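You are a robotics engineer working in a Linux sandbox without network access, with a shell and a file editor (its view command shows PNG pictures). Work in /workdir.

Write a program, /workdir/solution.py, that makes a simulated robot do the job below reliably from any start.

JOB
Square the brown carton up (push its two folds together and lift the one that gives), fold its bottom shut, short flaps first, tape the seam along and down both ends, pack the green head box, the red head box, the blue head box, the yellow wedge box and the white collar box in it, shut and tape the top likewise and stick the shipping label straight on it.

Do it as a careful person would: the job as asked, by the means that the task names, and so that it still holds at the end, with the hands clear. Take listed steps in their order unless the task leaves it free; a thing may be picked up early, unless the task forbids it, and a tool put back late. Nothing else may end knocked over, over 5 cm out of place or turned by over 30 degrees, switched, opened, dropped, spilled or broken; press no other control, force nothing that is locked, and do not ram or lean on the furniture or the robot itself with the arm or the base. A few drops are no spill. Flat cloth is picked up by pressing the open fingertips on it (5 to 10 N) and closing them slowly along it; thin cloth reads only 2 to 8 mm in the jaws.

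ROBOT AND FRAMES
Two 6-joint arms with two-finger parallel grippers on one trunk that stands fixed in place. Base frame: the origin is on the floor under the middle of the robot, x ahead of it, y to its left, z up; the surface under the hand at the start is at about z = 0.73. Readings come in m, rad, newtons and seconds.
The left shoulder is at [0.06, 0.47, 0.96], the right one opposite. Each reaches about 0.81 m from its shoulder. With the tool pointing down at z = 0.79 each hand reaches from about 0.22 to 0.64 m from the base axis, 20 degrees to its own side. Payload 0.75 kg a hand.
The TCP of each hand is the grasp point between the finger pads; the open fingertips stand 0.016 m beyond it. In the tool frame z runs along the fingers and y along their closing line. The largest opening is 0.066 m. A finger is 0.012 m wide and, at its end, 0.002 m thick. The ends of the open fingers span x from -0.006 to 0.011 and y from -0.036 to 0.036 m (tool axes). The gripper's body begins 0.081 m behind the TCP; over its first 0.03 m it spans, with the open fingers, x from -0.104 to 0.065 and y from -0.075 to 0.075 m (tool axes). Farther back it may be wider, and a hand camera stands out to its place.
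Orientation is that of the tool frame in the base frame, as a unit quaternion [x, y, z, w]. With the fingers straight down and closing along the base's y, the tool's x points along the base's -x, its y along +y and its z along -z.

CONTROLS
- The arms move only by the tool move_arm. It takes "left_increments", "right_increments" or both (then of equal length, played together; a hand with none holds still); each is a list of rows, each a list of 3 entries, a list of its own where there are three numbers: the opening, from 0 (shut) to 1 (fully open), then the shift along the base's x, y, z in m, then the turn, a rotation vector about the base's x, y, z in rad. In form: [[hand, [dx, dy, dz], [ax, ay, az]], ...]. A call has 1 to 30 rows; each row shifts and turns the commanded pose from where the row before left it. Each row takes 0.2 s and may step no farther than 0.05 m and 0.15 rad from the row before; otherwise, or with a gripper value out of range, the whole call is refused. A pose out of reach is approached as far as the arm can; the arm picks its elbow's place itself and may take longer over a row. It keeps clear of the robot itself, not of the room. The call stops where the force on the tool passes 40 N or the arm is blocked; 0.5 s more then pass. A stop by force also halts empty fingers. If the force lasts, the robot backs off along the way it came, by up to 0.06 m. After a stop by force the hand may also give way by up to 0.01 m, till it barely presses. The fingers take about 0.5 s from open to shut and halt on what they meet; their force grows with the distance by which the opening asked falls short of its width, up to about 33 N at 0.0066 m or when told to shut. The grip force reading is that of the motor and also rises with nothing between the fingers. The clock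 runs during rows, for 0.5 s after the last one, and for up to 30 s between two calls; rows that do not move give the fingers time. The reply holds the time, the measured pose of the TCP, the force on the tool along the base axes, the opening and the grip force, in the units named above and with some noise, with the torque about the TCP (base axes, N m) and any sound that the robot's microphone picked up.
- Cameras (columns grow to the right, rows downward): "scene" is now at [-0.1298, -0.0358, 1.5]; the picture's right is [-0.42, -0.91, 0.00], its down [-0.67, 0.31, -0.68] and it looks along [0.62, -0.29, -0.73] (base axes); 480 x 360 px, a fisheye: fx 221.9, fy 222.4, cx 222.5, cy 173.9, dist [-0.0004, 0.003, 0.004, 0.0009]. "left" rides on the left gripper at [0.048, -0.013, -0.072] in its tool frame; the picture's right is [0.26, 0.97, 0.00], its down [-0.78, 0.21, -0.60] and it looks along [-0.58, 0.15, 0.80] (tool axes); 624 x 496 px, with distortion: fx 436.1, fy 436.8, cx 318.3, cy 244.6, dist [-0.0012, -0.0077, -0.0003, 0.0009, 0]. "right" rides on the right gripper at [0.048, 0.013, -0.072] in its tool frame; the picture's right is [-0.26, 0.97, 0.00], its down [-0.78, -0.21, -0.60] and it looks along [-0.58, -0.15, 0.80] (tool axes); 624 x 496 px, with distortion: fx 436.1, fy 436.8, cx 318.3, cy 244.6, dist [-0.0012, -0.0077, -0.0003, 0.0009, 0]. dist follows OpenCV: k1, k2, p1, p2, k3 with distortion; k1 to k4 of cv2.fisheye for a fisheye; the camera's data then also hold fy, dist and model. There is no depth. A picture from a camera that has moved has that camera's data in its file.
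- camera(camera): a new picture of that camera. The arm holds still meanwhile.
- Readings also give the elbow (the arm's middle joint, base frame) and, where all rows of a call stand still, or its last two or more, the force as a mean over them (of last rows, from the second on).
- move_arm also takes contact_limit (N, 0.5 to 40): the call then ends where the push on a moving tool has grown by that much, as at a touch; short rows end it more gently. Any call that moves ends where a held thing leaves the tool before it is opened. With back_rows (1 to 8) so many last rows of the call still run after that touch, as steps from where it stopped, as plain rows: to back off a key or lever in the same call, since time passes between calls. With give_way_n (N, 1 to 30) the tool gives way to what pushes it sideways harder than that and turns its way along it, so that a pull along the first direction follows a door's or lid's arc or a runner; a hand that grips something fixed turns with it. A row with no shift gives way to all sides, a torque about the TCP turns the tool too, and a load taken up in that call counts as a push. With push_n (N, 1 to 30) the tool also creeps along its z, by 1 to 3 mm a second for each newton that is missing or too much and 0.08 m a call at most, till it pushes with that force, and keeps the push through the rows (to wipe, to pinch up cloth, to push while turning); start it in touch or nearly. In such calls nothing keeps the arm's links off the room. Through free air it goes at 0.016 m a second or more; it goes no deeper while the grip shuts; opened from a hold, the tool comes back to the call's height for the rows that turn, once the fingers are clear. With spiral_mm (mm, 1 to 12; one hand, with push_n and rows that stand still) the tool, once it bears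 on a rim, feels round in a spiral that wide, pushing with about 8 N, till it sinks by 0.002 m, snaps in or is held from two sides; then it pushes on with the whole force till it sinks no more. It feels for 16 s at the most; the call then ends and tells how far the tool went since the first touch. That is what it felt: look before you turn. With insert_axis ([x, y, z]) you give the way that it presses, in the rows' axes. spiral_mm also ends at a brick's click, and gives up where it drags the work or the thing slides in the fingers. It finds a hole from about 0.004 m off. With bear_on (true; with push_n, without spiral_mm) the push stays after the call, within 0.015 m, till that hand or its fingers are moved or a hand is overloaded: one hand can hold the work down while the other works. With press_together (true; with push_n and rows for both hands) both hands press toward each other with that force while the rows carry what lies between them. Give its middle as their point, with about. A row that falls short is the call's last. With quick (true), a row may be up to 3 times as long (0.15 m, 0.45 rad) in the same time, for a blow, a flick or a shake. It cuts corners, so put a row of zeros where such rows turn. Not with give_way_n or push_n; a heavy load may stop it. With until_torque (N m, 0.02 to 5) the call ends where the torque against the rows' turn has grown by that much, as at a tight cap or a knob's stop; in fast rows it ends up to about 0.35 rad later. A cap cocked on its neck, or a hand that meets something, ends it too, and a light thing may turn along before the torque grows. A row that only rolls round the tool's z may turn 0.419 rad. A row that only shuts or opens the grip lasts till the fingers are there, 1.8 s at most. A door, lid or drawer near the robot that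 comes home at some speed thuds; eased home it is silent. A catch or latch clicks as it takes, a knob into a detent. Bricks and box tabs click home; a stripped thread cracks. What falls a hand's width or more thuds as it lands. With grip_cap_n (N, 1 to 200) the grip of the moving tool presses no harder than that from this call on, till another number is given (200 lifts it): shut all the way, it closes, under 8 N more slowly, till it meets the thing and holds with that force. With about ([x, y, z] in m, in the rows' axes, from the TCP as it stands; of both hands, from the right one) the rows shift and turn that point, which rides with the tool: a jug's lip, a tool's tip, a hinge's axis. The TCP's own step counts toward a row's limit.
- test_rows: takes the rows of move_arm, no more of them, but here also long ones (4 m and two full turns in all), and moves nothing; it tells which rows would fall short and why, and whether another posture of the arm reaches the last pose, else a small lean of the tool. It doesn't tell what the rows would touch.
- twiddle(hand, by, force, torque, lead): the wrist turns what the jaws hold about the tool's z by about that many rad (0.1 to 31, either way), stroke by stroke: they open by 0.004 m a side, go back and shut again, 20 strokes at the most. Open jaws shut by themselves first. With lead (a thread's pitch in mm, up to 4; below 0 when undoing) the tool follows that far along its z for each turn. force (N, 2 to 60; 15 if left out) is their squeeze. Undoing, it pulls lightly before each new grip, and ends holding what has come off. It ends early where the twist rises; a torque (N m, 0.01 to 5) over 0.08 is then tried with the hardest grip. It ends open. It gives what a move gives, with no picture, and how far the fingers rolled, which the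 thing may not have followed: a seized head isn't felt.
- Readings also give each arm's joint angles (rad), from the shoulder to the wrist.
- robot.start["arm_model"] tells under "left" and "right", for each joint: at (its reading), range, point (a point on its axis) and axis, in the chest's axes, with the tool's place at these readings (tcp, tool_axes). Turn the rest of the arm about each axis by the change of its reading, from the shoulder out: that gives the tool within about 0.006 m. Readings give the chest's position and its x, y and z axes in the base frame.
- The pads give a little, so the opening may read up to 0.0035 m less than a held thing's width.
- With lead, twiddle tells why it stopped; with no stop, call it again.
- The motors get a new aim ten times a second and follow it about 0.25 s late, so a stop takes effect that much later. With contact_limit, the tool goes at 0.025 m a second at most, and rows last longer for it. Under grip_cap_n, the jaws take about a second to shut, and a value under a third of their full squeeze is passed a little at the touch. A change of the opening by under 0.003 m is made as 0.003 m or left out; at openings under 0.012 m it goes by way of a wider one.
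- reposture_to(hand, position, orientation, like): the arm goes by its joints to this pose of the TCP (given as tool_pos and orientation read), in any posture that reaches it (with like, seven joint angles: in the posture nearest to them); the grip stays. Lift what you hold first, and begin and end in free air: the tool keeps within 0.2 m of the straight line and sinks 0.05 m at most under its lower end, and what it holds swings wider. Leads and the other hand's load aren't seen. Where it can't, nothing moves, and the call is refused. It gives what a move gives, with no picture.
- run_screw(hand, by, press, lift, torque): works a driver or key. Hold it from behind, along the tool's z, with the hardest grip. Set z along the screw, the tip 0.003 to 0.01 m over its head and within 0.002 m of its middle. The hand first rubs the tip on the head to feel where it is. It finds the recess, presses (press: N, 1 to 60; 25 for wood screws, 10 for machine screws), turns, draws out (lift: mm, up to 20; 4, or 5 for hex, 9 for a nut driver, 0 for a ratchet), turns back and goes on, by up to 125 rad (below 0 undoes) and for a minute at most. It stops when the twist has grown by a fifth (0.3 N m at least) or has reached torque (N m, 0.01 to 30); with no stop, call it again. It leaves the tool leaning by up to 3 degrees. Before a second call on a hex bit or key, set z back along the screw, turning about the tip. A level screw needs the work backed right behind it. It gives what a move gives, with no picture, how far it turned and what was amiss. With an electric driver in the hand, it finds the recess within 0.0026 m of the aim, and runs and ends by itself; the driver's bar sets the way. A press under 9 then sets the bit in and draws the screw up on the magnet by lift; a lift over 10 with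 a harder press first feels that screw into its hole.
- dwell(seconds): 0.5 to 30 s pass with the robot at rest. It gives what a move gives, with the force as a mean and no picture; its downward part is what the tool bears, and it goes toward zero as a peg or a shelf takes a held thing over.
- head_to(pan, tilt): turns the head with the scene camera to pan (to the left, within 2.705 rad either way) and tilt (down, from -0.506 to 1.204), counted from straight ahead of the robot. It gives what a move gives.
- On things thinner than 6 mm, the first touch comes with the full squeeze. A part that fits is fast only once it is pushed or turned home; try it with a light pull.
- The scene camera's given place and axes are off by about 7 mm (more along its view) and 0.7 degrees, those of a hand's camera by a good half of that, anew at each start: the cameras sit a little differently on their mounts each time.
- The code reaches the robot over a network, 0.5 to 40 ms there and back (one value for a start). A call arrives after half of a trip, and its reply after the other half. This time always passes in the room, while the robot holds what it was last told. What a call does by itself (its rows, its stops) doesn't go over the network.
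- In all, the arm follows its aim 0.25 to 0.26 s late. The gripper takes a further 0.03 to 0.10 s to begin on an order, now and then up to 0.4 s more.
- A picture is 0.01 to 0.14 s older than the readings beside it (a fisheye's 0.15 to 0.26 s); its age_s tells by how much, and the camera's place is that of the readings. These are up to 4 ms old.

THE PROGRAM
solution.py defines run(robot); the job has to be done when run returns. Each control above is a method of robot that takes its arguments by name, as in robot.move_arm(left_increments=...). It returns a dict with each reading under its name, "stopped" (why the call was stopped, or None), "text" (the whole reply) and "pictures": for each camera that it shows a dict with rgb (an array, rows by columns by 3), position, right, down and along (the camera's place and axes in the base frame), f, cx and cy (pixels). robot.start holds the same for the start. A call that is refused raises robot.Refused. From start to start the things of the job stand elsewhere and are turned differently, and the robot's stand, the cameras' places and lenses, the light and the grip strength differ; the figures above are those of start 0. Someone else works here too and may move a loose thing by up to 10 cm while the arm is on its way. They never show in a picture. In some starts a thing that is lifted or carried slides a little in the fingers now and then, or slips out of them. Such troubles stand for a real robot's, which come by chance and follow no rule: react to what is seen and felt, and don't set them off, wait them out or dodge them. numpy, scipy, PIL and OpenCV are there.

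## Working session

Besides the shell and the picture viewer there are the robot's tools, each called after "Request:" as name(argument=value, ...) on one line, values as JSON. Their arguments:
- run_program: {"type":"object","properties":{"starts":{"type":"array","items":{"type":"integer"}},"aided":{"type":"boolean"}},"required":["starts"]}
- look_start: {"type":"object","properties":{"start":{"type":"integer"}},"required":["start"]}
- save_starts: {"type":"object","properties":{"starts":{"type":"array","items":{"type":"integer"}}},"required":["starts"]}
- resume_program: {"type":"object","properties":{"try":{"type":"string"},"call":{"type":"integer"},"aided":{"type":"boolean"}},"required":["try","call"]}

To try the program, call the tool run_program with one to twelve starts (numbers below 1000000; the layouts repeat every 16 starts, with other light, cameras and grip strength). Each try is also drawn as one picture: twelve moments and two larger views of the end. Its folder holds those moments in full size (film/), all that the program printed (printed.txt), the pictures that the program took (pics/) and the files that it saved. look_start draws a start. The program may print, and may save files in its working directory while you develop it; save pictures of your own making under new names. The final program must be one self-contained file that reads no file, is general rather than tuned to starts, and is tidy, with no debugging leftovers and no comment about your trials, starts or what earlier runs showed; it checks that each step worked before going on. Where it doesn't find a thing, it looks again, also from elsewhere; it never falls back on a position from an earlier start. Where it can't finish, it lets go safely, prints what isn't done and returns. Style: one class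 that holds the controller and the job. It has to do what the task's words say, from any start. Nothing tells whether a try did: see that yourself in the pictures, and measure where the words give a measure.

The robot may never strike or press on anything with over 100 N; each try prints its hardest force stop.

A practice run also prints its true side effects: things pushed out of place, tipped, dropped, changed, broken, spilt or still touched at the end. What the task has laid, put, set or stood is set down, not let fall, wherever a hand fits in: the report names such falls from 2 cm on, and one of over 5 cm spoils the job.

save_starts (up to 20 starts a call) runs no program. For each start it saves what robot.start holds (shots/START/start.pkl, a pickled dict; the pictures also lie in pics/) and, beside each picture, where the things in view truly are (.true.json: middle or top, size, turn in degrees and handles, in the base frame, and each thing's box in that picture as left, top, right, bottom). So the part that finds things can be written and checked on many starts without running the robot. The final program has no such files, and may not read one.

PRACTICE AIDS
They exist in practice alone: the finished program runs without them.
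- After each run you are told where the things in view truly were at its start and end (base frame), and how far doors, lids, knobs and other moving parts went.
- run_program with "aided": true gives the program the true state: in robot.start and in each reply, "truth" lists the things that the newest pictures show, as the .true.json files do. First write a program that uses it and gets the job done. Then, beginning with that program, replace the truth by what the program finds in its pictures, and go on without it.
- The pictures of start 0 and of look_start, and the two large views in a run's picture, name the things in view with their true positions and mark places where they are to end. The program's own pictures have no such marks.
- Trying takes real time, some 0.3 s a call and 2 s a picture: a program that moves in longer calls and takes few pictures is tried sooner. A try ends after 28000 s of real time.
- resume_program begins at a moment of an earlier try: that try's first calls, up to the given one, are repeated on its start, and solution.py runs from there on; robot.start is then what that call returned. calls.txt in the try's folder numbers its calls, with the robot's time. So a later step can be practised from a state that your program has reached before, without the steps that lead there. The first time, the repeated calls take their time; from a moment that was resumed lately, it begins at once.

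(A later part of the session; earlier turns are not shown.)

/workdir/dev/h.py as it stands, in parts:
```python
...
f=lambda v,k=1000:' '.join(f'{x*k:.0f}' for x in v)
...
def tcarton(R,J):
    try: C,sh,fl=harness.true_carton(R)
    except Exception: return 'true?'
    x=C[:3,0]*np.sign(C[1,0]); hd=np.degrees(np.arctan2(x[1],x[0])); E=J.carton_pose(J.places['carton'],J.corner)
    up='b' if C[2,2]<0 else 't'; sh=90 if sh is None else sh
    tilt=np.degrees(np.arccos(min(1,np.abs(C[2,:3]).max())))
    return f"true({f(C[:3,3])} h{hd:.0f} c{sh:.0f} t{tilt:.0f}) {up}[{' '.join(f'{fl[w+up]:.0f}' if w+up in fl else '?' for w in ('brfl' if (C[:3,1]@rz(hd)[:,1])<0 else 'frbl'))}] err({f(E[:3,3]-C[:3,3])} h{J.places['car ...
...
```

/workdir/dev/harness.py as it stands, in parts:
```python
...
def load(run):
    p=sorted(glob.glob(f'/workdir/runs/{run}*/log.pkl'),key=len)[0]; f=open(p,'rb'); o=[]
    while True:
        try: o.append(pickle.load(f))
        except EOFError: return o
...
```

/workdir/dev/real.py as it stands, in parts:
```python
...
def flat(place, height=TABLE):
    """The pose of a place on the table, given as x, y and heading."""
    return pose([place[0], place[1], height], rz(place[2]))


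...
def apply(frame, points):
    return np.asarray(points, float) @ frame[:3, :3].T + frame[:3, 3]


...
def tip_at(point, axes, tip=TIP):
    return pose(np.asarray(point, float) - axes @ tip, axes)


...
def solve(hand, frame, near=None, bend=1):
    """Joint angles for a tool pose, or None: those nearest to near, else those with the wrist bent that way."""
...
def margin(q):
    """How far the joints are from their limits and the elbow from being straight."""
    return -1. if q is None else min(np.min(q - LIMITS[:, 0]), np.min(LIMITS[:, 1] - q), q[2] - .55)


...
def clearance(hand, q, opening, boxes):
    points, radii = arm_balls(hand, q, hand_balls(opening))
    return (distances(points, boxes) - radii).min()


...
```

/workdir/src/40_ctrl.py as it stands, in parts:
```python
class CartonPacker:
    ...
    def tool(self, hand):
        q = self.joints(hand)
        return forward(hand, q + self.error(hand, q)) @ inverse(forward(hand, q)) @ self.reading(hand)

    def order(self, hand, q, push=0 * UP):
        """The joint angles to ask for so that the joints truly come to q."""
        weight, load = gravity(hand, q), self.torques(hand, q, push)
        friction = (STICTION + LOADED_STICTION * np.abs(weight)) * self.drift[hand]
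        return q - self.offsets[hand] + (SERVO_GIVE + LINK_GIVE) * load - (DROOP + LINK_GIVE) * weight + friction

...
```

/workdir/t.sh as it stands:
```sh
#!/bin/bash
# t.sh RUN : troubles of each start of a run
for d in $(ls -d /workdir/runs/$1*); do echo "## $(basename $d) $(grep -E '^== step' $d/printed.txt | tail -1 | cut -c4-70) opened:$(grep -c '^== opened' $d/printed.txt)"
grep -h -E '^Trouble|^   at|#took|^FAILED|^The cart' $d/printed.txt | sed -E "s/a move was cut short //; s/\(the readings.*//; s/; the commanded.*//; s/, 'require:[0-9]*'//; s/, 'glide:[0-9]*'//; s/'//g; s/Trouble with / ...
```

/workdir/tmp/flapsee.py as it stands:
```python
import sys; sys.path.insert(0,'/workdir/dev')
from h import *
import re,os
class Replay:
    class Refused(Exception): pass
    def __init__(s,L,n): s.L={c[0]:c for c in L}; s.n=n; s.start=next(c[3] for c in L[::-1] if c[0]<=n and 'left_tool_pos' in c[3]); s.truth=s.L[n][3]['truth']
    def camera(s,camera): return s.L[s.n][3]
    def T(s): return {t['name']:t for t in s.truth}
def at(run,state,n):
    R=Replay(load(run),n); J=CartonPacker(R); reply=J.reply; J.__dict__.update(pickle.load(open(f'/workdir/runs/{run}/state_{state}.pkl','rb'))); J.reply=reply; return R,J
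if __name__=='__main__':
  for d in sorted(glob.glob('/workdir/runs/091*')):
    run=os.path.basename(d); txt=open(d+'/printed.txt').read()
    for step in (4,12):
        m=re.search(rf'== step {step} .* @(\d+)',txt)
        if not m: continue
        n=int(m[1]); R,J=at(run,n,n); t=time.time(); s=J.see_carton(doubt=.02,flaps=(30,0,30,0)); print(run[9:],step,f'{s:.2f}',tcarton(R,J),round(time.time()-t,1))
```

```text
                                                                                                                                                                                                                                                                                                                                                                                                                                                                                                                                                                                                                                                                                                                                                                                                                                                                                                                                                                                                                                                                                                                                                                                                                                                                                                                                                                                                                                                                                                                                                                                                                                                                                                                                                                                                                                                                                                                                                                                                                                                         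                                                                                                                                                                                                                                                                                                                                                                                                                                                                                                                                         .

start 27: the program ran to its end; ended at 791 s after 429 calls; force stops 0; side effects: none; picture: runs/096_start27/film.png
truly, at the start (base frame, m): brown carton middle [0.355, -0.19, 0.732], turned -90.0 degrees; green head box middle [0.271, 0.143, 0.745], turned 64.0 degrees; brown carton inside top [0.313, -0.19, 0.808], turned -90.0 degrees; red head box middle [0.396, 0.239, 0.746], turned -152.0 degrees; blue head box middle [0.495, 0.184, 0.747], turned -109.0 degrees; yellow wedge box middle [0.372, 0.081, 0.745], turned 104.0 degrees; white collar box middle [0.49, 0.09, 0.744], turned 6.0 degrees; shipping label middle [0.585, -0.095, 0.805], turned -90.0 degrees; brown carton left bottom flap middle [0.273, -0.155, 0.738], turned to 0.0 degrees (shut 90.0, open 0.0); brown carton left wall middle [0.355, -0.155, 0.738], turned to 2.0 degrees (shut 90.0, open 0.0); brown carton front bottom flap middle [0.269, -0.19, 0.732], turned to 0.0 degrees (shut 90.0, open 0.0); brown carton left top flap middle [0.437, -0.155, 0.738], turned to 0.0 degrees (shut 90.0, open 0.0); brown carton front top flap middle [0.441, -0.19, 0.732], turned to 0.0 degrees (shut 90.0, open 0.0); brown carton back bottom flap middle [0.269, -0.34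, 0.741], turned to 0.0 degrees (shut 90.0, open 0.0); brown carton back wall middle [0.355, -0.34, 0.741], turned to 178.0 degrees (shut 90.0, open 0.0); brown carton back top flap middle [0.441, -0.34, 0.741], turned to 0.0 degrees (shut 90.0, open 0.0)
truly, at the end (base frame, m): brown carton middle [0.36, -0.103, 0.78], turned -88.0 degrees; shipping label middle [0.585, -0.095, 0.805], turned -90.0 degrees; red tape gun middle [0.432, -0.64, 0.759], turned 0.0 degrees
truly, parts that move: brown carton left bottom flap turns from 90 (shut) to 0 (open) degrees: 0 at the start, 0 to 159.1 on the way, 89.7 at the end; brown carton left wall turns from 90 (shut) to 0 (open) degrees: 2 at the start, 2 to 135.1 on the way, 89.7 at the end; brown carton front bottom flap turns from 90 (shut) to 0 (open) degrees: 0 at the start, -4.3 to 90.8 on the way, 90 at the end; brown carton left top flap turns from 90 (shut) to 0 (open) degrees: 0 at the start, 0 to 104.2 on the way, 87.2 at the end; brown carton front top flap turns from 90 (shut) to 0 (open) degrees: 0 at the start, -59.7 to 90.8 on the way, 51.9 at the end; brown carton back bottom flap turns from 90 (shut) to 0 (open) degrees: 0 at the start, 0 to 90.9 on the way, 90 at the end; brown carton back wall turns from 90 (shut) to 0 (open) degrees: 178 at the start, 45 to 178 on the way, 90.3 at the end; brown carton back top flap turns from 90 (shut) to 0 (open) degrees: 0 at the start, -61 to 90.3 on the way, 53.1 at the end
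                                                                                                                                                                                                                                                                                                                                                                                                                                                                                                                                                                                                                                                                                                                                                                                                                                                                                                                                                                                                                                                                                                                                                                                                                                                                                                                                                                                                                                                                                                                                                                                                                                                                                                                                                                                                                                                                                                                                                                                                                                                                                                                                                                                                                                                                                                                                                                                                                                                                                                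                                                                                                  .

start 28: the program ran to its end; ended at 525 s after 304 calls; force stops 0; side effects: none; picture: runs/096_start28/film.png
truly, at the start (base frame, m): brown carton middle [0.355, -0.14, 0.732], turned -90.0 degrees; green head box middle [0.278, 0.0, 0.745], turned -12.0 degrees; brown carton inside top [0.313, -0.14, 0.808], turned -90.0 degrees; red head box middle [0.368, 0.174, 0.746], turned 99.0 degrees; blue head box middle [0.568, 0.139, 0.747], turned 100.0 degrees; yellow wedge box middle [0.274, 0.204, 0.745], turned 20.0 degrees; white collar box middle [0.412, 0.286, 0.744], turned 45.0 degrees; shipping label middle [0.585, -0.045, 0.805], turned -90.0 degrees; brown carton left wall middle [0.355, -0.105, 0.738], turned to 2.0 degrees (shut 90.0, open 0.0); brown carton left bottom flap middle [0.273, -0.105, 0.738], turned to 0.0 degrees (shut 90.0, open 0.0); brown carton front bottom flap middle [0.269, -0.14, 0.732], turned to 0.0 degrees (shut 90.0, open 0.0); brown carton left top flap middle [0.437, -0.105, 0.738], turned to 0.0 degrees (shut 90.0, open 0.0); brown carton front top flap middle [0.441, -0.14, 0.732], turned to 0.0 degrees (shut 90.0, open 0.0); brown carton back wall middle [0.355, -0.29, 0.741], turned to 178.0 degrees (shut 90.0, open 0.0); brown carton back bottom flap middle [0.269, -0.29, 0.741], turned to 0.0 degrees (shut 90.0, open 0.0); brown carton back top flap middle [0.441, -0.29, 0.741], turned to 0.0 degrees (shut 90.0, open 0.0)
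truly, at the end (base frame, m): brown carton middle [0.647, 1.212, 0.124], turned -169.0 degrees; green head box middle [0.304, 0.329, 0.745], turned -60.0 degrees; brown carton inside top [0.663, 1.136, 0.166], turned -169.0 degrees; blue head box middle [0.568, 0.139, 0.747], turned 100.0 degrees; yellow wedge box middle [0.251, 0.234, 0.745], turned 31.0 degrees; shipping label middle [0.585, -0.045, 0.805], turned -90.0 degrees; red tape gun middle [0.234, -0.235, 0.757], turned 86.0 degrees
truly, parts that move: brown carton left wall turns from 90 (shut) to 0 (open) degrees: 2 at the start, 2 to 135.1 on the way, 92.4 at the end; brown carton left bottom flap turns from 90 (shut) to 0 (open) degrees: 0 at the start, 0 to 158.3 on the way, 100.6 at the end; brown carton front bottom flap turns from 90 (shut) to 0 (open) degrees: 0 at the start, -4.6 to 28.6 on the way, 22.8 at the end; brown carton left top flap turns from 90 (shut) to 0 (open) degrees: 0 at the start, -0.6 to 0 on the way, -0.6 at the end; brown carton front top flap turns from 90 (shut) to 0 (open) degrees: 0 at the start, 0 to 3.3 on the way, 1.3 at the end; brown carton back wall turns from 90 (shut) to 0 (open) degrees: 178 at the start, 45 to 178 on the way, 87.6 at the end; brown carton back bottom flap turns from 90 (shut) to 0 (open) degrees: 0 at the start, -16.4 to 22.5 on the way, -2.5 at the end; brown carton back top flap turns from 90 (shut) to 0 (open) degrees: 0 at the start, -1.4 to 18.1 on the way, 6.6 at the end
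                                                                                                                                                                                                                                                                                                                                                                                                                                                                                                                                                                                                                                                                                                                                                                                                                                                                                                                                                                                                                                                                                                                                                                                                                                                                                                                                                                                                                                                                                                                                                                                                                                                                                                                                                                                                                                                                                                                                                                                                                                                                                                                                                                                                                                                                                                                                                                                                                                                                                                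                                                                                                  .

start 29: the program ran to its end; ended at 480 s after 292 calls; force stops 1, the hardest at 45 N; side effects: none; picture: runs/096_start29/film.png
truly, at the start (base frame, m): green head box middle [0.298, 0.166, 0.745], turned -179.0 degrees; brown carton inside top [0.313, -0.09, 0.808], turned -90.0 degrees; red head box middle [0.464, 0.11, 0.746], turned -108.0 degrees; blue head box middle [0.433, 0.22, 0.747], turned -165.0 degrees; yellow wedge box middle [0.577, 0.127, 0.745], turned 81.0 degrees; white collar box middle [0.541, 0.269, 0.744], turned 59.0 degrees; shipping label middle [0.585, 0.005, 0.805], turned -90.0 degrees; brown carton back wall middle [0.355, -0.24, 0.741], turned to 178.0 degrees (shut 90.0, open 0.0); brown carton back top flap middle [0.441, -0.24, 0.741], turned to 0.0 degrees (shut 90.0, open 0.0); brown carton left wall middle [0.355, -0.055, 0.738], turned to 2.0 degrees (shut 90.0, open 0.0); brown carton front top flap middle [0.441, -0.09, 0.732], turned to 0.0 degrees (shut 90.0, open 0.0); brown carton back bottom flap middle [0.269, -0.24, 0.741], turned to 0.0 degrees (shut 90.0, open 0.0); brown carton left top flap middle [0.437, -0.055, 0.738], turned to 0.0 degrees (shut 90.0, open 0.0); brown carton front bottom flap middle [0.269, -0.09, 0.732], turned to 0.0 degrees (shut 90.0, open 0.0); brown carton left bottom flap middle [0.273, -0.055, 0.738], turned to 0.0 degrees (shut 90.0, open 0.0); label feeder middle [0.611, 0.005, 0.767], turned -90.0 degrees
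truly, at the end (base frame, m): green head box middle [0.274, 0.232, 0.745], turned -180.0 degrees; red head box middle [0.499, 0.13, 0.746], turned -120.0 degrees; blue head box middle [0.433, 0.22, 0.747], turned -165.0 degrees; yellow wedge box middle [0.476, 0.326, 0.745], turned 89.0 degrees; white collar box middle [0.541, 0.269, 0.744], turned 59.0 degrees; shipping label middle [0.585, 0.005, 0.805], turned -90.0 degrees; red tape gun middle [0.432, -0.641, 0.759], turned 1.0 degrees
truly, parts that move: brown carton back wall turns from 90 (shut) to 0 (open) degrees: 178 at the start, 45 to 178 on the way, 87.6 at the end; brown carton back top flap turns from 90 (shut) to 0 (open) degrees: 0 at the start, 0 to 13 on the way, 0.4 at the end; brown carton left wall turns from 90 (shut) to 0 (open) degrees: 2 at the start, 2 to 135.1 on the way, 92.4 at the end; brown carton front top flap turns from 90 (shut) to 0 (open) degrees: 0 at the start, -3.7 to 1.5 on the way, 0.5 at the end; brown carton back bottom flap turns from 90 (shut) to 0 (open) degrees: 0 at the start, -39.7 to 86.3 on the way, 1.9 at the end; brown carton left top flap turns from 90 (shut) to 0 (open) degrees: 0 at the start, 0 to 21.5 on the way, 21.5 at the end; brown carton front bottom flap turns from 90 (shut) to 0 (open) degrees: 0 at the start, -5.4 to 36.7 on the way, 12.7 at the end; brown carton left bottom flap turns from 90 (shut) to 0 (open) degrees: 0 at the start, 0 to 159.3 on the way, 96.3 at the end
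                                                                                                                                                                                                                                                                                                                                                                                                                                                                                                                                                                                                                                                                                                                                                                                                                                                                                                                                                                                                                                                                                                                                                                                                                                                                                                                                                                                                                                                                                                                                                                                                                                                                                                                                                                                                                                                                                                                                                                                                                                                                                                                                                                                                                                                                                                                                                                                                                                                                                                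                                                                                                  .
```

```bash
cd /workdir; N=6 W=170 ./t.sh 096
```

```text
## 096_start16 step 13 taping the top @493 t=898.3 real=1407 opened:2
#took [1,1,1,1,1,1] [1,1,1] 0
! taping the top: the left hand was stopped on its way (stopped in row 4 (left hand): force at 40 N at 474 [tape_top:1940,seal:1908,park:1047,go:839,send:859]
! sticking the label on: (stopped in row 6 (right hand): force at 40 N at 525 [stick_label:1881]
! sticking the label on: the carton is not to be seen at 533 [take_stock:1982,check_carton:1007]
! sticking the label on: the carton is not to be seen at 538 [take_stock:1982,check_carton:1007]
! sticking the label on: the carton is not to be seen at 543 [take_stock:1982,check_carton:1007]
## 096_start17 step 3 standing it on its top @146 t=246.8 real=334 opened:2
! folding the bottom shut: (stopped in row 1 (left hand): the arm was blocked (hand on something outside) at 172 [shut_flaps:1538,start_long_flaps:1521,bend:1495,settle:7
! folding the bottom shut: (stopped in row 1 (left hand): the arm was blocked (hand on something outside) at 202 [shut_flaps:1538,start_long_flaps:1521,bend:1495,settle:7
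! folding the bottom shut: (stopped in row 1 (right hand): the arm was blocked (hand on something outside) at 232 [shut_flaps:1538,start_long_flaps:1521,bend:1495,settle:
! folding the bottom shut: (stopped in row 1 (right hand): the arm was blocked (hand on something outside) at 262 [shut_flaps:1538,start_long_flaps:1521,bend:1495,settle:
! folding the bottom shut: (stopped in row 1 (right hand): the arm was blocked (hand on something outside) at 293 [shut_flaps:1538,start_long_flaps:1521,bend:1495,settle:
## 096_start18 step 12 folding the top shut @432 t=762.9 real=1103 opened:2
#took [1,1,1,1,1,1] [1,1,1] 0
! packing the blue box: the blue box is not to be seen in the carton at 344 [pack:1761]
! taping the top: the carton cannot be pushed at 439 [tape_top:1938,nudge:1444]
! taping the top: the carton cannot be pushed at 442 [tape_top:1938,nudge:1444]
! taping the top: the carton cannot be pushed at 443 [tape_top:1938,nudge:1444]
! taping the top: the carton cannot be pushed at 444 [tape_top:1938,nudge:1444]
## 096_start19 step 12 folding the top shut @419 t=752.2 real=1101 opened:2
#took [1,1,1,1,1,1] [1,1,0] 0
! taping the top: the carton cannot be pushed at 419 [tape_top:1938,nudge:1444]
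! taping the top: the carton cannot be pushed at 430 [tape_top:1938,nudge:1444]
! taping the top: the carton cannot be pushed at 433 [tape_top:1938,nudge:1444]
! taping the top: the carton cannot be pushed at 434 [tape_top:1938,nudge:1444]
! taping the top: the carton cannot be pushed at 435 [tape_top:1938,nudge:1444]
## 096_start20 step 4 folding the bottom shut @262 t=481.7 real=690 opened:2
! folding the bottom shut: the long flaps do not stay folded at 195 [shut_flaps:1552]
! folding the bottom shut: the long flaps do not stay folded at 235 [shut_flaps:1552]
! taping the bottom: the right hand was stopped on its way (right hand SHORT) at 268 [tape_bottom:1919,carry:1406,go:839,send:859]
! taping the bottom: the right hand was stopped on its way (right hand SHORT) at 284 [tape_bottom:1919,carry:1406,go:839,send:859]
! taping the bottom: the right hand was stopped on its way (right hand SHORT) at 300 [tape_bottom:1919,carry:1406,go:839,send:859]
! taping the bottom: the right hand was stopped on its way (right hand SHORT) at 316 [tape_bottom:1919,carry:1406,go:839,send:859]
## 096_start21 step 3 standing it on its top @148 t=248.8 real=322 opened:2
! folding the bottom shut: the long flaps do not stay folded at 188 [shut_flaps:1552]
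! folding the bottom shut: (stopped in row 3 (left hand): the arm was blocked (hand on something outside) at 201 [shut_flaps:1535,bend:1492]
! folding the bottom shut: (stopped in row 3 (left hand): the arm was blocked (hand on something outside) at 216 [shut_flaps:1535,bend:1492]
! folding the bottom shut: (stopped in row 3 (left hand): the arm was blocked (hand on something outside) at 231 [shut_flaps:1535,bend:1492]
! folding the bottom shut: (stopped in row 3 (left hand): the arm was blocked (hand on something outside) at 246 [shut_flaps:1535,bend:1492]
## 096_start24 step 4 folding the bottom shut @282 t=470.2 real=666 opened:2
! folding the bottom shut: (stopped in row 3 (left hand): force at 42 N at 221 [shut_flaps:1543,bend:1492]
! folding the bottom shut: the long flaps do not stay folded at 250 [shut_flaps:1552]
! taping the bottom: the left hand cannot reach [0.56 0.05 0.86] at 282 [tape_bottom:1919,carry:1406,go:820]
! taping the bottom: the left hand cannot reach [0.56 0.05 0.86] at 287 [tape_bottom:1919,carry:1406,go:820]
! taping the bottom: the left hand cannot reach [0.56 0.05 0.86] at 288 [tape_bottom:1919,carry:1406,go:820]
! taping the bottom: the left hand cannot reach [0.56 0.05 0.86] at 289 [tape_bottom:1919,carry:1406,go:820]
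## 096_start25 step 12 folding the top shut @446 t=806.5 real=1171 opened:2
! folding the bottom shut: the long flaps do not stay folded at 182 [shut_flaps:1552]
#took [1,1,1,1,1,1] [1,1,1] 0
! taping the top: (left hand SHORT) at 491 [tape_top:1940,seal:1907,tape:1698]
! taping the top: (left hand SHORT) at 531 [tape_top:1940,seal:1907,tape:1698]
! taping the top: (left hand SHORT) at 573 [tape_top:1940,seal:1907,tape:1698]
! taping the top: (left hand SHORT) at 616 [tape_top:1940,seal:1907,tape:1698]
## 096_start26 step 15 putting the tape gun back @578 t=1051.1 real=1558 opened:2
#took [1,1,1,1,1,1] [1,1,1] 0
! packing the blue box: the blue box is not to be seen in the carton at 353 [pack:1761]
! taping the top: (stopped in row 2 (right hand): the held thing left the tool at 475 [tape_top:1940,seal:1903,take_gun:1612]
#took [1,1,1,1,1,1] [1,1,0] 0
The carton is packed,taped and labelled.
## 096_start27 step 12 folding the top shut @410 t=745.1 real=1059 opened:2
#took [1,1,1,1,1,1] [1,1,1] 0
! taping the top: the carton cannot be pushed at 416 [tape_top:1938,nudge:1444]
! taping the top: the carton cannot be pushed at 419 [tape_top:1938,nudge:1444]
! taping the top: the carton cannot be pushed at 420 [tape_top:1938,nudge:1444]
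! taping the top: the carton cannot be pushed at 421 [tape_top:1938,nudge:1444]
! taping the top: the carton cannot be pushed at 422 [tape_top:1938,nudge:1444]
## 096_start28 step 4 folding the bottom shut @182 t=326.9 real=431 opened:2
! taping the bottom: the right hand was stopped on its way (stopped in row 4 (right hand): the held thing left the tool at 214 [tape_bottom:1921,seal:1907,tape:1676,go:83
! taping the bottom: (left hand SHORT) at 283 [tape_bottom:1921,seal:1907,tape:1696]
! taping the bottom: the right hand was stopped on its way (stopped in row 13 (right hand): the held thing left the tool at 288 [get_clear:1969,lay_gun:1622,go:839,send:8
! taping the bottom: the carton is not to be seen at 297 [take_stock:1982,check_carton:1007]
! taping the bottom: the carton is not to be seen at 302 [take_stock:1982,check_carton:1007]
FAILED RuntimeError(the right hand cannot reach [-0.09 -0.39 0.93]) [run:6,ends:92,go:820]
## 096_start29 step 4 folding the bottom shut @189 t=329.2 real=454 opened:2
! taping the bottom: (stopped in row 6 (left hand): force at 45 N at 259 [tape_bottom:1921,seal:1907,tape:1698]
! taping the bottom: the carton is not to be seen at 274 [take_stock:1982,check_carton:1007]
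! taping the bottom: the carton is not to be seen at 279 [take_stock:1982,check_carton:1007]
! taping the bottom: the carton is not to be seen at 284 [take_stock:1982,check_carton:1007]
! taping the bottom: the carton is not to be seen at 289 [take_stock:1982,check_carton:1007]
FAILED RuntimeError(the right hand was stopped on its way (right hand SHORT)) [run:6,ends:92,go:839,send:859]
```

```bash
cd /workdir; cat > f.sh <<'E'
#!/bin/bash
# f.sh RUN from to : short lines between call numbers
grep -v '^          ' $(ls -d /workdir/runs/$1* | head -1)/printed.txt | awk -v a=$2 -v b=$3 '{n=$1; gsub(/[\[\]]/,"",n); if (n+0>0) cur=n+0; if (cur>=a && cur<=b) print}' | sed -E "s/ w[0-9]+//g; s/'left'/L/; s/'right'/R/; s/ err\(.*est/ est/; s/: //g; s/  +/ /g" | grep -v '^#gap' | cut -c1-${W:-170}
E
chmod +x f.sh; for s in 17:146:172 21:160:188 28:150:182; do IFS=: read a b c <<<$s; echo "# $a"; ./f.sh 096_start$a $b $c | sed -E 's/ est c.*\]$//' ; done
```

```text
# 17
146 see 0.91 true(326 -75 854 h101 c83 t0) b[0 0 1 0]
== step 3 standing it on its top @146 t=246.8 real=334
153 {L45, R45} L(287 15 920) e(-1 -0 -1) F(-2 9 2) R(324 -166 921) e(-1 2 -0) F(0 -11 4) | true(321 -58 854 h102 c89 t0) b[0 18 -2 56]
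156 {L100, R100} L(288 3 895) e(-3 -1 -0) F(-1 -0 -0) R(322 -151 898) e(-1 5 3) F(1 -1 21) | true(320 -37 854 h103 c87 t0) b[0 9 -1 92]
157 {L115, R115} L(290 5 891) e(-0 -0 3) F(-2 3 2) R(321 -160 882) e(-2 -2 -7) F(-2 -3 7) | true(321 -35 854 h102 c88 t0) b[0 10 -1 96]
158 {L128, R128} L(292 9 886) e(2 1 4) F(-2 3 3) R(324 -162 883) e(0 -1 1) F(-5 -2 14) | true(322 -35 854 h102 c88 t0) b[0 16 -2 101]
159 {L140, R140} L(292 12 883) e(2 0 6) F(2 -3 7) R(325 -161 883) e(0 3 6) F(-1 5 23) | true(323 -35 854 h102 c88 t0) b[0 17 -3 104]
160 {L150} L(291 18 878) e(2 2 5) F(5 -9 4) R(325 -161 883) e(0 3 6) F(0 5 24) | true(322 -35 854 h102 c88 t0) b[0 17 -6 111]
163 {L80, R80} L(284 -3 904) e(-7 -8 -2) F(3 -4 -0) R(313 -155 894) e(-10 4 -12) F(3 3 0) | true(318 -37 854 h103 c87 t0) b[0 6 -1 85]
165 see 0.93 true(318 -37 854 h103 c87 t0) b[0 6 -1 71]
 [172] stoppedstopped in row 1 (left hand)the arm was blocked (hand on something outside); the commanded pose is now the m
 [172] left hand SHORT row 1 (row 1the arm would meet the other arm; short by 0.004 m and 0.0 rad)
Trouble with folding the bottom shuta move was cut short (stopped in row 1 (left hand)the arm was blocked (hand on something outside); the commanded pose is now the measu
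 at 172 ['shut_flaps:1538', 'start_long_flaps:1521', 'bend:1495', 'settle:775', 'glide:764', 'require:575']
# 21
160 {L150, R150} L(290 21 865) e(-3 2 -8) F(3 -12 1) R(313 -170 869) e(-7 -2 -4) F(0 9 9) | true(321 -70 854 h99 c90 t0) b[-0 159 -6 160]
163 {L80, R80} L(290 3 903) e(-4 -4 -3) F(2 -5 -2) R(310 -150 903) e(-8 7 -4) F(2 3 0) | true(322 -70 854 h98 c90 t0) b[-0 96 -1 96]
165 see 0.95 true(322 -71 854 h98 c90 t0) b[-0 96 -1 96]
172 {L20, R20} L(256 -115 945) e(-2 -0 -1) F(-8 5 -1) R(388 -27 945) e(2 -2 -0) F(6 -1 -2) | true(320 -71 858 h90 c92 t0) b[23 96 26 96]
175 {L52, R52} L(284 -72 932) e(5 3 -1) F(0 -2 4) R(362 -62 930) e(-3 1 -2) F(4 1 5) | true(304 -72 854 h90 c87 t0) b[44 96 67 96]
178 {R75} L(272 -76 931) e(-7 -1 -2) F(-2 -0 4) R(356 -67 915) e(1 -2 -2) F(9 1 2) | true(282 -73 854 h91 c87 t0) b[30 96 71 96]
179 {R90} L(273 -77 931) e(-6 -1 -2) F(-2 -3 4) R(352 -65 917) e(-0 0 11) F(-1 -4 24) | true(279 -74 854 h92 c87 t0) b[29 96 72 96]
182 {L75} L(297 -71 915) e(7 3 -3) F(-1 0 2) R(353 -65 916) e(1 0 10) F(-0 -1 24) | true(281 -74 854 h92 c87 t0) b[30 96 64 96]
183 {L90} L(299 -73 915) e(6 1 9) F(-1 2 23) R(352 -65 916) e(1 -0 10) F(2 0 26) | true(280 -74 854 h92 c87 t0) b[30 96 65 96]
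185 {L45, R45} L(295 -74 929) e(19 8 -7) F(0 0 -2) R(348 -50 927) e(-19 7 -10) F(4 3 -1) | true(277 -55 860 h87 c89 t4) b[22 96 44 96]
187 see 0.88 true(332 -91 854 h73 c87 t0) b[20 96 44 95]
188 see 0.89 true(332 -91 854 h73 c87 t0) b[20 96 44 95]
Trouble with folding the bottom shutthe long flaps do not stay folded
 at 188 ['shut_flaps:1552', 'require:575']
# 28
150 {L45, R45} L(287 14 918) e(2 1 -3) F(-3 10 3) R(323 -172 921) e(1 -0 -0) F(1 -10 2) | true(322 -78 854 h101 c88 t0) b[-2 39 -2 42]
151 {L100, R100} L(287 2 892) e(-1 1 -4) F(-1 5 6) R(318 -160 894) e(-2 -0 -2) F(1 -3 7) | true(319 -78 854 h101 c88 t0) b[-2 104 -2 101]
152 {L115, R115} L(286 4 884) e(-1 1 -4) F(-2 3 6) R(316 -162 884) e(-3 -0 -4) F(-1 -0 6) | true(318 -78 854 h101 c88 t0) b[-2 125 -2 117]
153 {L128, R128} L(285 7 878) e(-2 2 -4) F(-1 1 4) R(316 -164 879) e(-4 -0 -2) F(-1 -1 7) | true(318 -78 854 h101 c88 t0) b[? 136 -4 131]
154 {L140, R140} L(284 12 871) e(-2 3 -6) F(-0 -2 6) R(316 -169 873) e(-5 -1 -4) F(2 4 7) | true(317 -78 854 h101 c88 t0) b[? 152 -4 148]
155 {L150, R150} L(283 15 865) e(-2 3 -8) F(4 -12 2) R(315 -171 869) e(-7 1 -5) F(1 9 10) | true(316 -77 854 h101 c89 t0) b[? 159 -5 158]
158 {L80, R80} L(281 -2 902) e(-6 -4 -4) F(2 -5 -0) R(311 -153 900) e(-9 8 -6) F(3 4 -0) | true(316 -80 854 h102 c89 t0) b[-1 96 -1 96]
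160 see 0.96 true(317 -80 854 h102 c89 t0) b[-1 96 -1 96]
167 {L20, R20} L(248 -132 944) e(-2 -0 -2) F(-6 -2 -2) R(362 -22 945) e(2 -0 -0) F(7 1 -2) | true(299 -84 857 h97 c87 t2) b[16 96 27 96]
170 {L52, R52} L(268 -88 931) e(4 2 -2) F(0 2 -2) R(345 -63 930) e(-1 1 -3) F(-1 0 -1) | true(253 -93 854 h90 c87 t0) b[9 96 24 96]
173 {R75} L(268 -89 932) e(4 2 -1) F(1 2 -2) R(337 -64 925) e(0 2 7) F(-3 1 22) | true(259 -94 854 h91 c87 t0) b[10 96 19 96]
174 {R90} L(267 -89 932) e(3 1 -1) F(1 0 -1) R(342 -65 919) e(7 2 13) F(-5 1 31) | true(271 -103 854 h99 c87 t3) b[22 96 20 96]
175 {L75} L(274 -87 914) e(-0 -0 -3) F(2 1 6) R(342 -65 919) e(7 2 13) F(-6 1 32) | true(271 -103 854 h99 c87 t3) b[22 96 26 96]
176 {L90} L(275 -89 917) e(-2 -3 10) F(1 -1 26) R(341 -65 919) e(7 2 13) F(-5 1 32) | true(270 -103 853 h99 c87 t3) b[22 96 27 96]
178 {L45, R45} L(268 -94 931) e(6 3 -5) F(0 1 -3) R(347 -61 922) e(-1 -4 -15) F(4 3 -0) | true(260 -101 854 h94 c92 t0) b[10 96 23 96]
180 see 0.93 true(260 -104 854 h94 c90 t0) b[9 96 23 96]
181 see 0.90 true(260 -104 854 h94 c90 t0) b[9 96 23 96]
182 see 0.92 true(260 -104 854 h94 c90 t0) b[9 96 23 96]
== step 4 folding the bottom shut @182 t=326.9 real=431
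#ways {L(3, 0, 1), R(0, 0, 1)} [0.1, 0.1]
```

```bash
cd /workdir; for s in 19 22 26 4 30; do echo "# $s"; awk '/^== step 3/{p=1} /^== step 4|^Trouble/{if(p)exit} p' runs/091_start$s/printed.txt | grep -E "\{'(left|right)': (20|35|45|5.|6.|75|90)\}|see" | sed -E "s/ w[0-9]+//g; s/'left'/L/; s/'right'/R/; s/ err\(.*//; s/: //g; s/  +/ /g; s/ e\([^)]*\)//g" | tail -9 | head -8| cut -c1-130; done
```

```text
# 19
153 see 0.96 true(324 -68 854 h102 c89 t0) b[-0 97 -1 97]
163 {R50} L(261 -120 947) F(-7 1 0) R(365 -61 935) F(2 2 8) | true(313 -77 854 h97 c87 t0) b[43 97 31 97]
165 {R75} L(262 -120 947) F(-7 2 0) R(360 -67 916) F(8 4 10) | true(313 -77 854 h97 c87 t0) b[78 97 32 97]
166 {R90} L(262 -120 947) F(-6 1 0) R(358 -67 910) F(2 -1 22) | true(314 -77 854 h97 c87 t0) b[90 97 31 97]
169 {L50} L(281 -78 933) F(1 -2 2) R(356 -66 911) F(1 -2 23) | true(312 -76 854 h96 c87 t0) b[90 97 63 97]
172 {L75} L(287 -77 913) F(-3 -1 3) R(357 -66 911) F(1 -2 23) | true(313 -76 854 h96 c87 t0) b[90 97 86 97]
173 {L90} L(292 -76 910) F(-3 3 21) R(357 -66 910) F(2 -3 23) | true(313 -76 854 h96 c87 t0) b[90 97 90 97]
177 see 0.95 true(312 -72 854 h96 c91 t0) b[53 97 53 97]
# 22
189 see 0.94 true(325 -58 854 h91 c88 t0) b[0 93 1 82]
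198 {R50} L(254 -103 949) F(-7 3 0) R(365 -56 935) F(6 2 9) | true(316 -67 854 h85 c89 t0) b[48 93 26 86]
201 {R75} L(269 -101 951) F(-3 -1 2) R(351 -56 914) F(1 -0 1) | true(331 -65 854 h86 c87 t0) b[84 93 25 89]
202 {R90} L(270 -100 952) F(-2 -2 2) R(351 -58 909) F(-2 -2 16) | true(333 -65 854 h86 c87 t0) b[90 93 24 90]
205 {L50} L(274 -65 936) F(-6 -4 6) R(356 -58 908) F(3 4 12) | true(338 -65 853 h86 c87 t0) b[90 93 28 90]
206 {L75} L(286 -63 921) F(-5 -4 12) R(358 -59 908) F(2 2 12) | true(341 -65 853 h86 c87 t1) b[90 93 59 90]
207 {L90} L(296 -59 909) F(-4 -1 22) R(357 -59 908) F(2 4 13) | true(340 -65 853 h86 c87 t0) b[90 93 90 90]
211 see 0.93 true(343 -61 854 h87 c89 t0) b[53 92 53 88]
# 26
194 see 0.95 true(319 -74 854 h97 c88 t0) b[0 96 -2 97]
205 {R50} L(255 -115 949) F(-6 -2 -0) R(362 -63 935) F(5 5 9) | true(307 -88 854 h92 c87 t0) b[43 96 31 97]
206 {R75} L(257 -114 949) F(-6 -2 -0) R(356 -67 915) F(4 3 8) | true(309 -88 854 h92 c87 t0) b[79 96 30 97]
207 {R90} L(258 -114 950) F(-5 -2 -0) R(355 -67 911) F(1 2 21) | true(310 -88 854 h92 c87 t0) b[90 96 30 97]
210 {L50} L(283 -74 932) F(-4 4 4) R(355 -67 911) F(1 2 22) | true(310 -88 854 h92 c87 t0) b[90 96 65 97]
213 {L75} L(284 -76 914) F(-1 -7 4) R(355 -67 911) F(2 2 22) | true(310 -88 854 h92 c87 t0) b[90 96 85 97]
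214 {L90} L(287 -75 910) F(-4 3 20) R(355 -67 911) F(2 2 23) | true(310 -88 854 h92 c87 t0) b[90 96 90 97]
218 see 0.94 true(313 -85 854 h92 c90 t0) b[53 96 53 97]
# 4
228 see 0.95 true(325 -70 854 h102 c90 t0) b[0 96 -2 97]
238 {R50} L(264 -119 949) F(-7 2 0) R(365 -59 934) F(4 2 8) | true(315 -80 854 h99 c87 t0) b[40 96 33 97]
240 {R75} L(264 -119 950) F(-6 2 1) R(359 -64 917) F(7 3 9) | true(315 -80 854 h99 c87 t0) b[72 96 33 97]
241 {R90} L(265 -119 950) F(-5 1 0) R(355 -65 909) F(1 -0 20) | true(315 -80 854 h99 c87 t0) b[90 96 33 97]
244 {L50} L(274 -78 933) F(-1 0 2) R(353 -65 909) F(2 -1 21) | true(313 -80 854 h99 c87 t0) b[90 95 60 97]
247 {L75} L(286 -77 916) F(-2 -5 4) R(354 -65 909) F(4 -0 22) | true(313 -80 854 h99 c87 t0) b[90 95 81 97]
248 {L90} L(292 -74 908) F(-3 5 19) R(354 -65 909) F(1 -2 22) | true(313 -80 854 h99 c87 t0) b[90 95 90 97]
252 see 0.94 true(313 -77 854 h99 c90 t0) b[53 95 53 97]
# 30
162 see 0.94 true(319 -75 854 h99 c88 t0) b[-0 96 -2 96]
172 {R50} L(262 -120 948) F(-7 -0 -0) R(371 -65 935) F(6 2 9) | true(309 -87 854 h92 c87 t0) b[38 96 30 96]
174 {R75} L(262 -120 947) F(-8 -0 1) R(365 -69 916) F(4 2 10) | true(309 -87 854 h92 c87 t0) b[75 96 30 96]
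175 {R90} L(263 -120 948) F(-7 1 0) R(362 -69 911) F(3 1 21) | true(309 -87 854 h92 c87 t0) b[90 96 30 96]
178 {L50} L(286 -77 934) F(-1 -1 4) R(360 -69 911) F(2 1 23) | true(307 -86 854 h91 c87 t0) b[90 96 62 96]
181 {L75} L(293 -78 917) F(-4 1 3) R(360 -69 911) F(3 -0 23) | true(306 -86 854 h91 c87 t0) b[90 96 81 96]
182 {L90} L(297 -77 908) F(-2 0 16) R(359 -69 911) F(1 -2 23) | true(306 -86 854 h91 c87 t0) b[90 96 90 96]
186 see 0.91 true(305 -82 854 h92 c90 t0) b[53 96 53 96]
```

```bash
cd /workdir; W=230 ./f.sh 096_start25 484 491 | sed -E 's/held.*//' | tail -5; grep -h "^18[0-2] see" runs/096_start28/printed.txt; grep -h "^18[7-9] see" runs/096_start29/printed.txt; grep -h -E "nudge" runs/096_start{16,18,19,25,26,27}/printed.txt | grep '^#' | uniq | tr '\n' ';'; echo; for s in 18:432 19:419 27:410; do grep -h -B1 "@${s#*:} " runs/096_start${s%:*}/printed.txt | head -1; done; grep -h -E "^(439|416) see" runs/096_start{18,27}/printed.txt; W=200 ./f.sh 096_start16 470 476 | tail -9 | sed -E 's/held.*//'; W=200 ./f.sh 096_start16 494 528 | sed -E 's/held.*//'
```

```text
 [486] heard rip, rip
486 (-0.01, 0.016, 6) 8 L(292 -170 836) e(-1 4 4) F(-2 6 24) R(334 -305 1020) e(2 -3 6) F(-1 -5 10) | roller(-21 -0 16) psi2 ax(-5 100 0) est-true(13 -1 6) 
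 [491] left hand SHORT row 6 (row 6joint 2 at its end (1 is at the shoulder); short by 0.008 m and 0.017 rad)
Trouble with taping the topa move was cut short (left hand out of reach, approached as far as the arm can)
 at 491 ['tape_top:1940', 'seal:1907', 'tape:1698', 'glide:764', 'require:575']
180 see 0.93 true(260 -104 854 h94 c90 t0) b[9 96 23 96] err(57 4 0 h0) est c93 [53 92 53 92]
181 see 0.90 true(260 -104 854 h94 c90 t0) b[9 96 23 96] err(57 7 0 h-0) est c89 [37 92 82 92]
182 see 0.92 true(260 -104 854 h94 c90 t0) b[9 96 23 96] err(57 7 0 h-1) est c88 [53 92 53 92]
187 see 0.84 true(373 -67 854 h85 c91 t0) b[44 96 13 97] err(-15 14 -0 h19) est c94 [53 92 53 92]
188 see 0.89 true(373 -67 854 h85 c91 t0) b[44 96 13 97] err(-3 11 -0 h14) est c93 [59 92 45 92]
189 see 0.92 true(373 -67 854 h85 c91 t0) b[44 96 13 97] err(3 4 -0 h8) est c94 [53 92 53 92]
#nudge left 50 9;#nudge right 28 11;#nudge left 50 10;#nudge left 50 2;#nudge left 50 1;#nudge left 50 2;#nudge right 28 0;#nudge left 50 9;#nudge right 28 11;#nudge left 50 5;#nudge right 28 2;#nudge right 28 11;#nudge left 50 2;#nudge left 50 1;
432 see 0.90 true(275 -92 780 h92 c91 t0) t[53 96 52 88] err(1 8 0 h1) est c90 [53 92 53 92]
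419 see 0.91 true(279 -82 780 h90 c92 t0) t[53 94 53 89] err(-3 -1 0 h-1) est c90 [53 92 53 92]
410 see 0.91 true(282 -84 780 h90 c90 t0) t[52 96 53 87] err(-3 4 0 h1) est c90 [53 92 53 92]
439 see 0.89 true(277 -113 780 h95 c91 t0) t[53 96 52 88] err(1 8 0 h1) est c90 [53 92 53 92]
416 see 0.89 true(283 -107 780 h92 c90 t0) t[52 96 53 87] err(-3 4 0 h0) est c90 [53 92 53 92]
470 (0.135, -0.029, -57) 0 L(335 -144 836) e(-2 2 4) F(-4 5 27) R(286 25 924) e(-0 0 -0) F(-0 -10 -3) | roller(148 4 -37) psi-53 ax(4 100 0) est-true(-9 -2 8) 
#took [True, True, True, True, True, True] [True, True, True] False
471 (0.15, 0.04, -20) 0 L(335 -144 836) e(-2 2 4) F(-3 5 26) R(298 -58 1044) e(-1 3 -3) F(1 6 -4) | roller(168 -2 35) psi-16 ax(0 100 -0) est-true(-12 3 2) 
 [472] heard snap
 [474] stoppedstopped in row 4 (left hand)the force on the tool passed its limit at 40 N (the readings are from after the 
Trouble with taping the topthe left hand was stopped on its way (stopped in row 4 (left hand)the force on the tool passed its limit at 40 N (the readings are from after the stop); the commanded pose i
 at 474 ['tape_top:1940', 'seal:1908', 'park:1047', 'go:839', 'send:859', 'require:575']
 [475] stoppedstopped in row 5 (left hand)the force on the tool passed its limit at 40 N (the readings are from after the 
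497 refind label right True 581 -45 0 err -4,0,-0
#way right 0 -90 -0.034 1.0
511 laid L(296 550 1032) e(-0 0 -1) F(2 0 2) R(406 -270 841) e(-1 3 1) F(-2 3 1) | true(368 -239 780 h97 c88 t0) t[90 96 90 ?] est c90 [90 90 90 90]
#label 0.87 [ 4.7 -5.5 2.7]
515 laid L(296 550 1032) e(-0 0 -1) F(2 0 0) R(399 -275 840) e(-1 3 0) F(-3 2 1) | true(368 -239 780 h97 c88 t0) t[90 96 90 ?] est c90 [90 90 90 90]
#label 0.87 [-0.2 -1.4 -1.6]
== label laid @519 t=952.8 real=1481
#label 0.85 [-0.6 3.7 -3.3]
 [525] stoppedstopped in row 6 (right hand)the force on the tool passed its limit at 40 N (the readings are from after the
Trouble with sticking the label ona move was cut short (stopped in row 6 (right hand)the force on the tool passed its limit at 40 N (the readings are from after the stop); the commanded pose is now th
 at 525 ['stick_label:1881', 'glide:764', 'require:575']
```

```bash
cd /workdir; cat > tmp/nud.py <<'E'
from flapsee import *
R,J=at('096_start19',419,419); J.offsets={h:np.zeros(6) for h in HANDS}
def why(hand,fr,push=None,op=JAW):
    q=solve(hand,fr)
    if q is None: return 'none'
    a=q if push is None else J.order(hand,q,push)
    return f'{margin(a)-.06:.2f},{a[4]-.25:.2f},{30*(clearance(hand,a,op,BODY)-BODY_ROOM):.2f}'
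for pl in [(.276,-.083,89),(.28,-.105,93),(.28,-.14,95),(.285,-.18,98),(.297,-.075,92),(.29,-.22,102)]:
    print(pl)
    for hand,tw,tilt,z in [('left',180,50,.05),('left',180,50,.07),('left',180,60,.07),('left',180,40,.07),('left',180,70,.07),('right',180,28,.05),('right',180,22,.07)]:
        fr=lambda out:flat(pl)@tip_at((LENGTH/2+out,0,z),aim(tw,tilt))
        print('  ',hand,tilt,z,why(hand,fr(.035)),why(hand,fr(.008),flat(pl)[:3,0]*-5),end=';')
    print()
L={c[0]:c for c in load('096_start16')}
for n in (471,472,473,474,475,476,523,524,525):
    c=L[n]; r=c[3]; print(n,c[1],[k[:5] for k in c[2]],*[(np.round(r[h+'_tool_pos'],3),np.round(r[h+'_wrist_force']),np.round(r[h+'_joint angles'],2)) for h in HANDS if any(h in k for k in c[2]) or c[2].get('hand')==h])
print(np.round([np.r_[r[1],r[2]] for r in L[474][2]['left_increments'][:6]],3))
E
cd tmp; python3 nud.py
```

```text
(0.276, -0.083, 89)
   left 50 0.05 0.40,0.36,0.57 0.46,0.34,0.76;   left 50 0.07 0.50,0.34,0.79 0.56,0.32,1.01;   left 60 0.07 0.23,0.56,0.61 0.27,0.54,0.83;   left 40 0.07 0.75,0.18,0.86 0.74,0.17,1.09;   left 70 0.07 0.08,0.81,0.49 0.11,0.78,0.59;   right 28 0.05 none none;   right 22 0.07 none none;
(0.28, -0.105, 93)
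   left 50 0.05 0.37,0.29,0.22 0.43,0.26,0.57;   left 50 0.07 0.46,0.26,0.52 0.53,0.24,0.87;   left 60 0.07 0.19,0.51,0.25 0.23,0.48,0.61;   left 40 0.07 0.73,0.10,0.63 0.72,0.09,0.97;   left 70 0.07 0.05,0.77,0.09 0.08,0.74,0.29;   right 28 0.05 none none;   right 22 0.07 none -0.13,1.63,1.39;
(0.28, -0.14, 95)
   left 50 0.05 0.39,0.21,0.01 0.48,0.18,0.45;   left 50 0.07 0.49,0.18,0.34 0.58,0.16,0.79;   left 60 0.07 0.19,0.43,0.04 0.23,0.40,0.51;   left 40 0.07 0.68,0.04,0.47 0.66,0.03,0.89;   left 70 0.07 0.05,0.70,-0.17 0.08,0.66,0.12;   right 28 0.05 none 0.13,1.52,0.95;   right 22 0.07 0.06,1.50,0.65 0.27,1.39,1.22;
(0.285, -0.18, 98)
   left 50 0.05 0.42,0.11,-0.17 0.54,0.08,0.42;   left 50 0.07 0.53,0.08,0.21 0.59,0.05,0.78;   left 60 0.07 0.18,0.33,-0.13 0.22,0.30,0.49;   left 40 0.07 0.61,-0.02,0.36 0.59,-0.01,0.92;   left 70 0.07 0.05,0.61,-0.40 0.07,0.56,0.03;   right 28 0.05 0.18,1.41,0.23 0.31,1.33,0.84;   right 22 0.07 0.30,1.29,0.56 0.33,1.23,1.13;
(0.297, -0.075, 92)
   left 50 0.05 0.38,0.35,0.82 0.44,0.33,1.05;   left 50 0.07 0.48,0.33,1.07 0.54,0.31,1.34;   left 60 0.07 0.22,0.56,0.84 0.25,0.53,1.09;   left 40 0.07 0.76,0.17,1.18 0.74,0.15,1.45;   left 70 0.07 0.06,0.81,0.73 0.09,0.78,0.87;   right 28 0.05 none none;   right 22 0.07 none none;
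(0.29, -0.22, 102)
   left 50 0.05 0.39,-0.01,-0.39 0.47,-0.05,0.35;   left 50 0.07 0.52,-0.04,0.02 0.51,-0.07,0.73;   left 60 0.07 0.11,0.22,-0.34 0.15,0.18,0.47;   left 40 0.07 0.53,-0.06,0.20 0.51,-0.02,0.94;   left 70 0.07 -0.00,0.50,-0.75 0.01,0.45,-0.06;   right 28 0.05 0.34,1.23,0.06 0.35,1.18,0.67;   right 22 0.07 0.36,1.14,0.41 0.38,1.10,0.99;
471 move_arm ['right'] (array([ 0.285, -0.06 ,  1.048]), array([ 1.,  6., -4.]), array([ 1.42,  0.3 ,  0.  ,  1.49, -0.96,  1.44, -1.76]))
472 move_arm ['right'] (array([ 0.294, -0.132,  1.142]), array([ 0.,  4., -2.]), array([ 1.35, -0.04,  0.  ,  1.61, -0.9 ,  1.4 , -1.86]))
473 move_arm ['left_'] (array([ 0.34 , -0.126,  0.842]), array([  2.,  -6., -15.]), array([ 0.89,  1.11,  0.  ,  0.78,  1.08,  1.11, -0.62]))
474 move_arm ['left_'] (array([ 0.367, -0.101,  0.842]), array([-3.,  8.,  1.]), array([ 0.83,  1.08,  0.  ,  0.82,  1.05,  1.13, -0.6 ]))
475 move_arm ['left_', 'grip_'] (array([ 0.355, -0.094,  0.841]), array([-2.,  6.,  2.]), array([ 0.83,  1.08,  0.  ,  0.83,  1.04,  1.19, -0.56]))
476 move_arm ['right', 'grip_'] (array([ 0.257, -0.13 ,  1.2  ]), array([-0., -3., -7.]), array([ 1.44, -0.02,  0.  ,  1.38, -0.88,  1.63, -1.97]))
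523 move_arm ['right'] (array([ 0.398, -0.23 ,  0.849]), array([-4., -5., 24.]), array([ 0.52,  0.34,  0.  ,  1.88,  0.28,  0.86, -1.28]))
524 move_arm ['right'] (array([ 0.398, -0.23 ,  0.849]), array([-4., -5., 32.]), array([ 0.52,  0.34,  0.  ,  1.88,  0.28,  0.85, -1.29]))
525 move_arm ['right'] (array([ 0.402, -0.226,  0.849]), array([ 0., -0.,  3.]), array([ 0.53,  0.35,  0.  ,  1.85,  0.26,  0.87, -1.22]))
[[ 0.01   0.01   0.005  0.014 -0.009  0.014]
 [ 0.019  0.018  0.008  0.025 -0.016  0.025]
 [ 0.026  0.031  0.012  0.041 -0.022  0.04 ]
 [ 0.023  0.033  0.012  0.043 -0.02   0.042]
 [ 0.02   0.035  0.011  0.045 -0.017  0.043]
 [ 0.017  0.036  0.011  0.047 -0.014  0.044]]
```

```bash
cd /workdir; cat > tmp/q1.py <<'E'
from flapsee import *
L={c[0]:c for c in load('096_start16')}
R,J=at('096_start16',493,493)
for n in list(range(456,461))+list(range(470,484)):
    c=L[n]; r=c[3]
    if 'left_tool_pos' not in r: print(n,c[1]); continue
    J.reply=r; R.truth=r.get('truth',R.truth)
    print(n,c[1][:6],[k[:5] for k in c[2]],f(apply(J.tool('left'),TIP)),'F',f(r['left_wrist_force'],1),'w',r['left_width'],tcarton(R,J)[:42],r.get('heard',''),(r['stopped'] or '')[:30])
print(L[474][3]['stopped'])
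E
cd tmp; python3 q1.py; ls ../runs/096_start16/film/; grep -E "^(459|473|474|475) " ../runs/096_start16/calls.txt
```

```text
456 move_a ['left_'] 336 -148 864 F -4 3 1 w 0.0 true(305 -246 780 h98 c88 t0) t[90 96 90 9  
457 move_a ['left_'] 335 -146 859 F 4 -5 -1 w 0.0 true(305 -246 780 h98 c88 t0) t[90 96 90 9  
458 move_a ['left_'] 335 -141 830 F -5 7 27 w 0.0 true(305 -246 780 h98 c88 t0) t[90 96 90 9  
459 move_a ['right'] 335 -141 830 F -6 9 27 w 0.0 true(305 -246 780 h98 c88 t0) t[90 96 90 9 rip, rip, rip 
460 move_a ['right'] 336 -141 830 F -4 7 28 w 0.0 true(305 -246 780 h98 c88 t0) t[90 96 90 9  
470 move_a ['right'] 336 -142 830 F -4 5 27 w 0.0 true(305 -246 780 h98 c88 t0) t[90 96 90 9  
471 move_a ['right'] 336 -142 830 F -3 5 26 w 0.0 true(305 -246 780 h98 c88 t0) t[90 96 90 9  
472 move_a ['right'] 336 -142 830 F -3 7 29 w 0.0 true(305 -246 780 h98 c88 t0) t[90 96 90 9 snap 
473 move_a ['left_'] 330 -135 831 F 2 -6 -15 w 0.0 true(304 -241 780 h100 c88 t0) t[90 96 90   
474 move_a ['left_'] 357 -110 830 F -3 8 1 w 0.0 true(320 -212 780 h94 c88 t0) t[90 96 90 9  stopped in row 4 (left hand): 
475 move_a ['left_', 'grip_'] 344 -101 830 F -2 6 2 w 0.0 true(314 -206 780 h98 c88 t0) t[90 96 90 9  stopped in row 5 (left hand): 
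476 move_a ['right', 'grip_'] 345 -102 830 F -3 5 2 w 0.0 true(314 -206 780 h98 c88 t0) t[90 96 90 9  
477 repost ['hand', 'posit', 'like', 'orien'] 345 -102 830 F -1 3 6 w 0.0 true(314 -206 780 h98 c88 t0) t[90 96 90 9  
478 move_a ['left_'] 296 547 1034 F 3 0 1 w 0.0 true(361 -111 780 h91 c88 t0) t[90 96 90 9  
479 move_a ['right'] 295 547 1033 F 2 1 1 w 0.0 true(361 -111 780 h91 c88 t0) t[90 96 90 ?  
480 move_a ['right'] 295 547 1033 F 2 1 0 w 0.0 true(361 -111 780 h91 c88 t0) t[? 96 ? ?]   
481 move_a ['right'] 295 547 1033 F 2 0 1 w 0.0 true(361 -111 780 h91 c88 t0) t[? 96 ? ?]   
482 move_a ['right'] 294 547 1033 F 1 0 0 w 0.0 true(361 -111 780 h91 c88 t0) t[? 96 ? ?]   
483 move_a ['right'] 294 547 1033 F 3 1 1 w 0.0 true(361 -111 780 h91 c88 t0) t[? 96 ? ?]   
stopped in row 4 (left hand): the force on the tool passed its limit at 40 N (the readings are from after the stop); the commanded pose is now the measured one
00_0s.png
01_132s.png
02_277s.png
03_493s.png
04_734s.png
05_899s.png
06_946s.png
07_975s.png
08_977s.png
09_979s.png
10_980s.png
11_1004s.png
459 833.1 s move_arm
473 859.4 s move_arm
474 860.6 s move_arm
475 862.1 s move_arm
```

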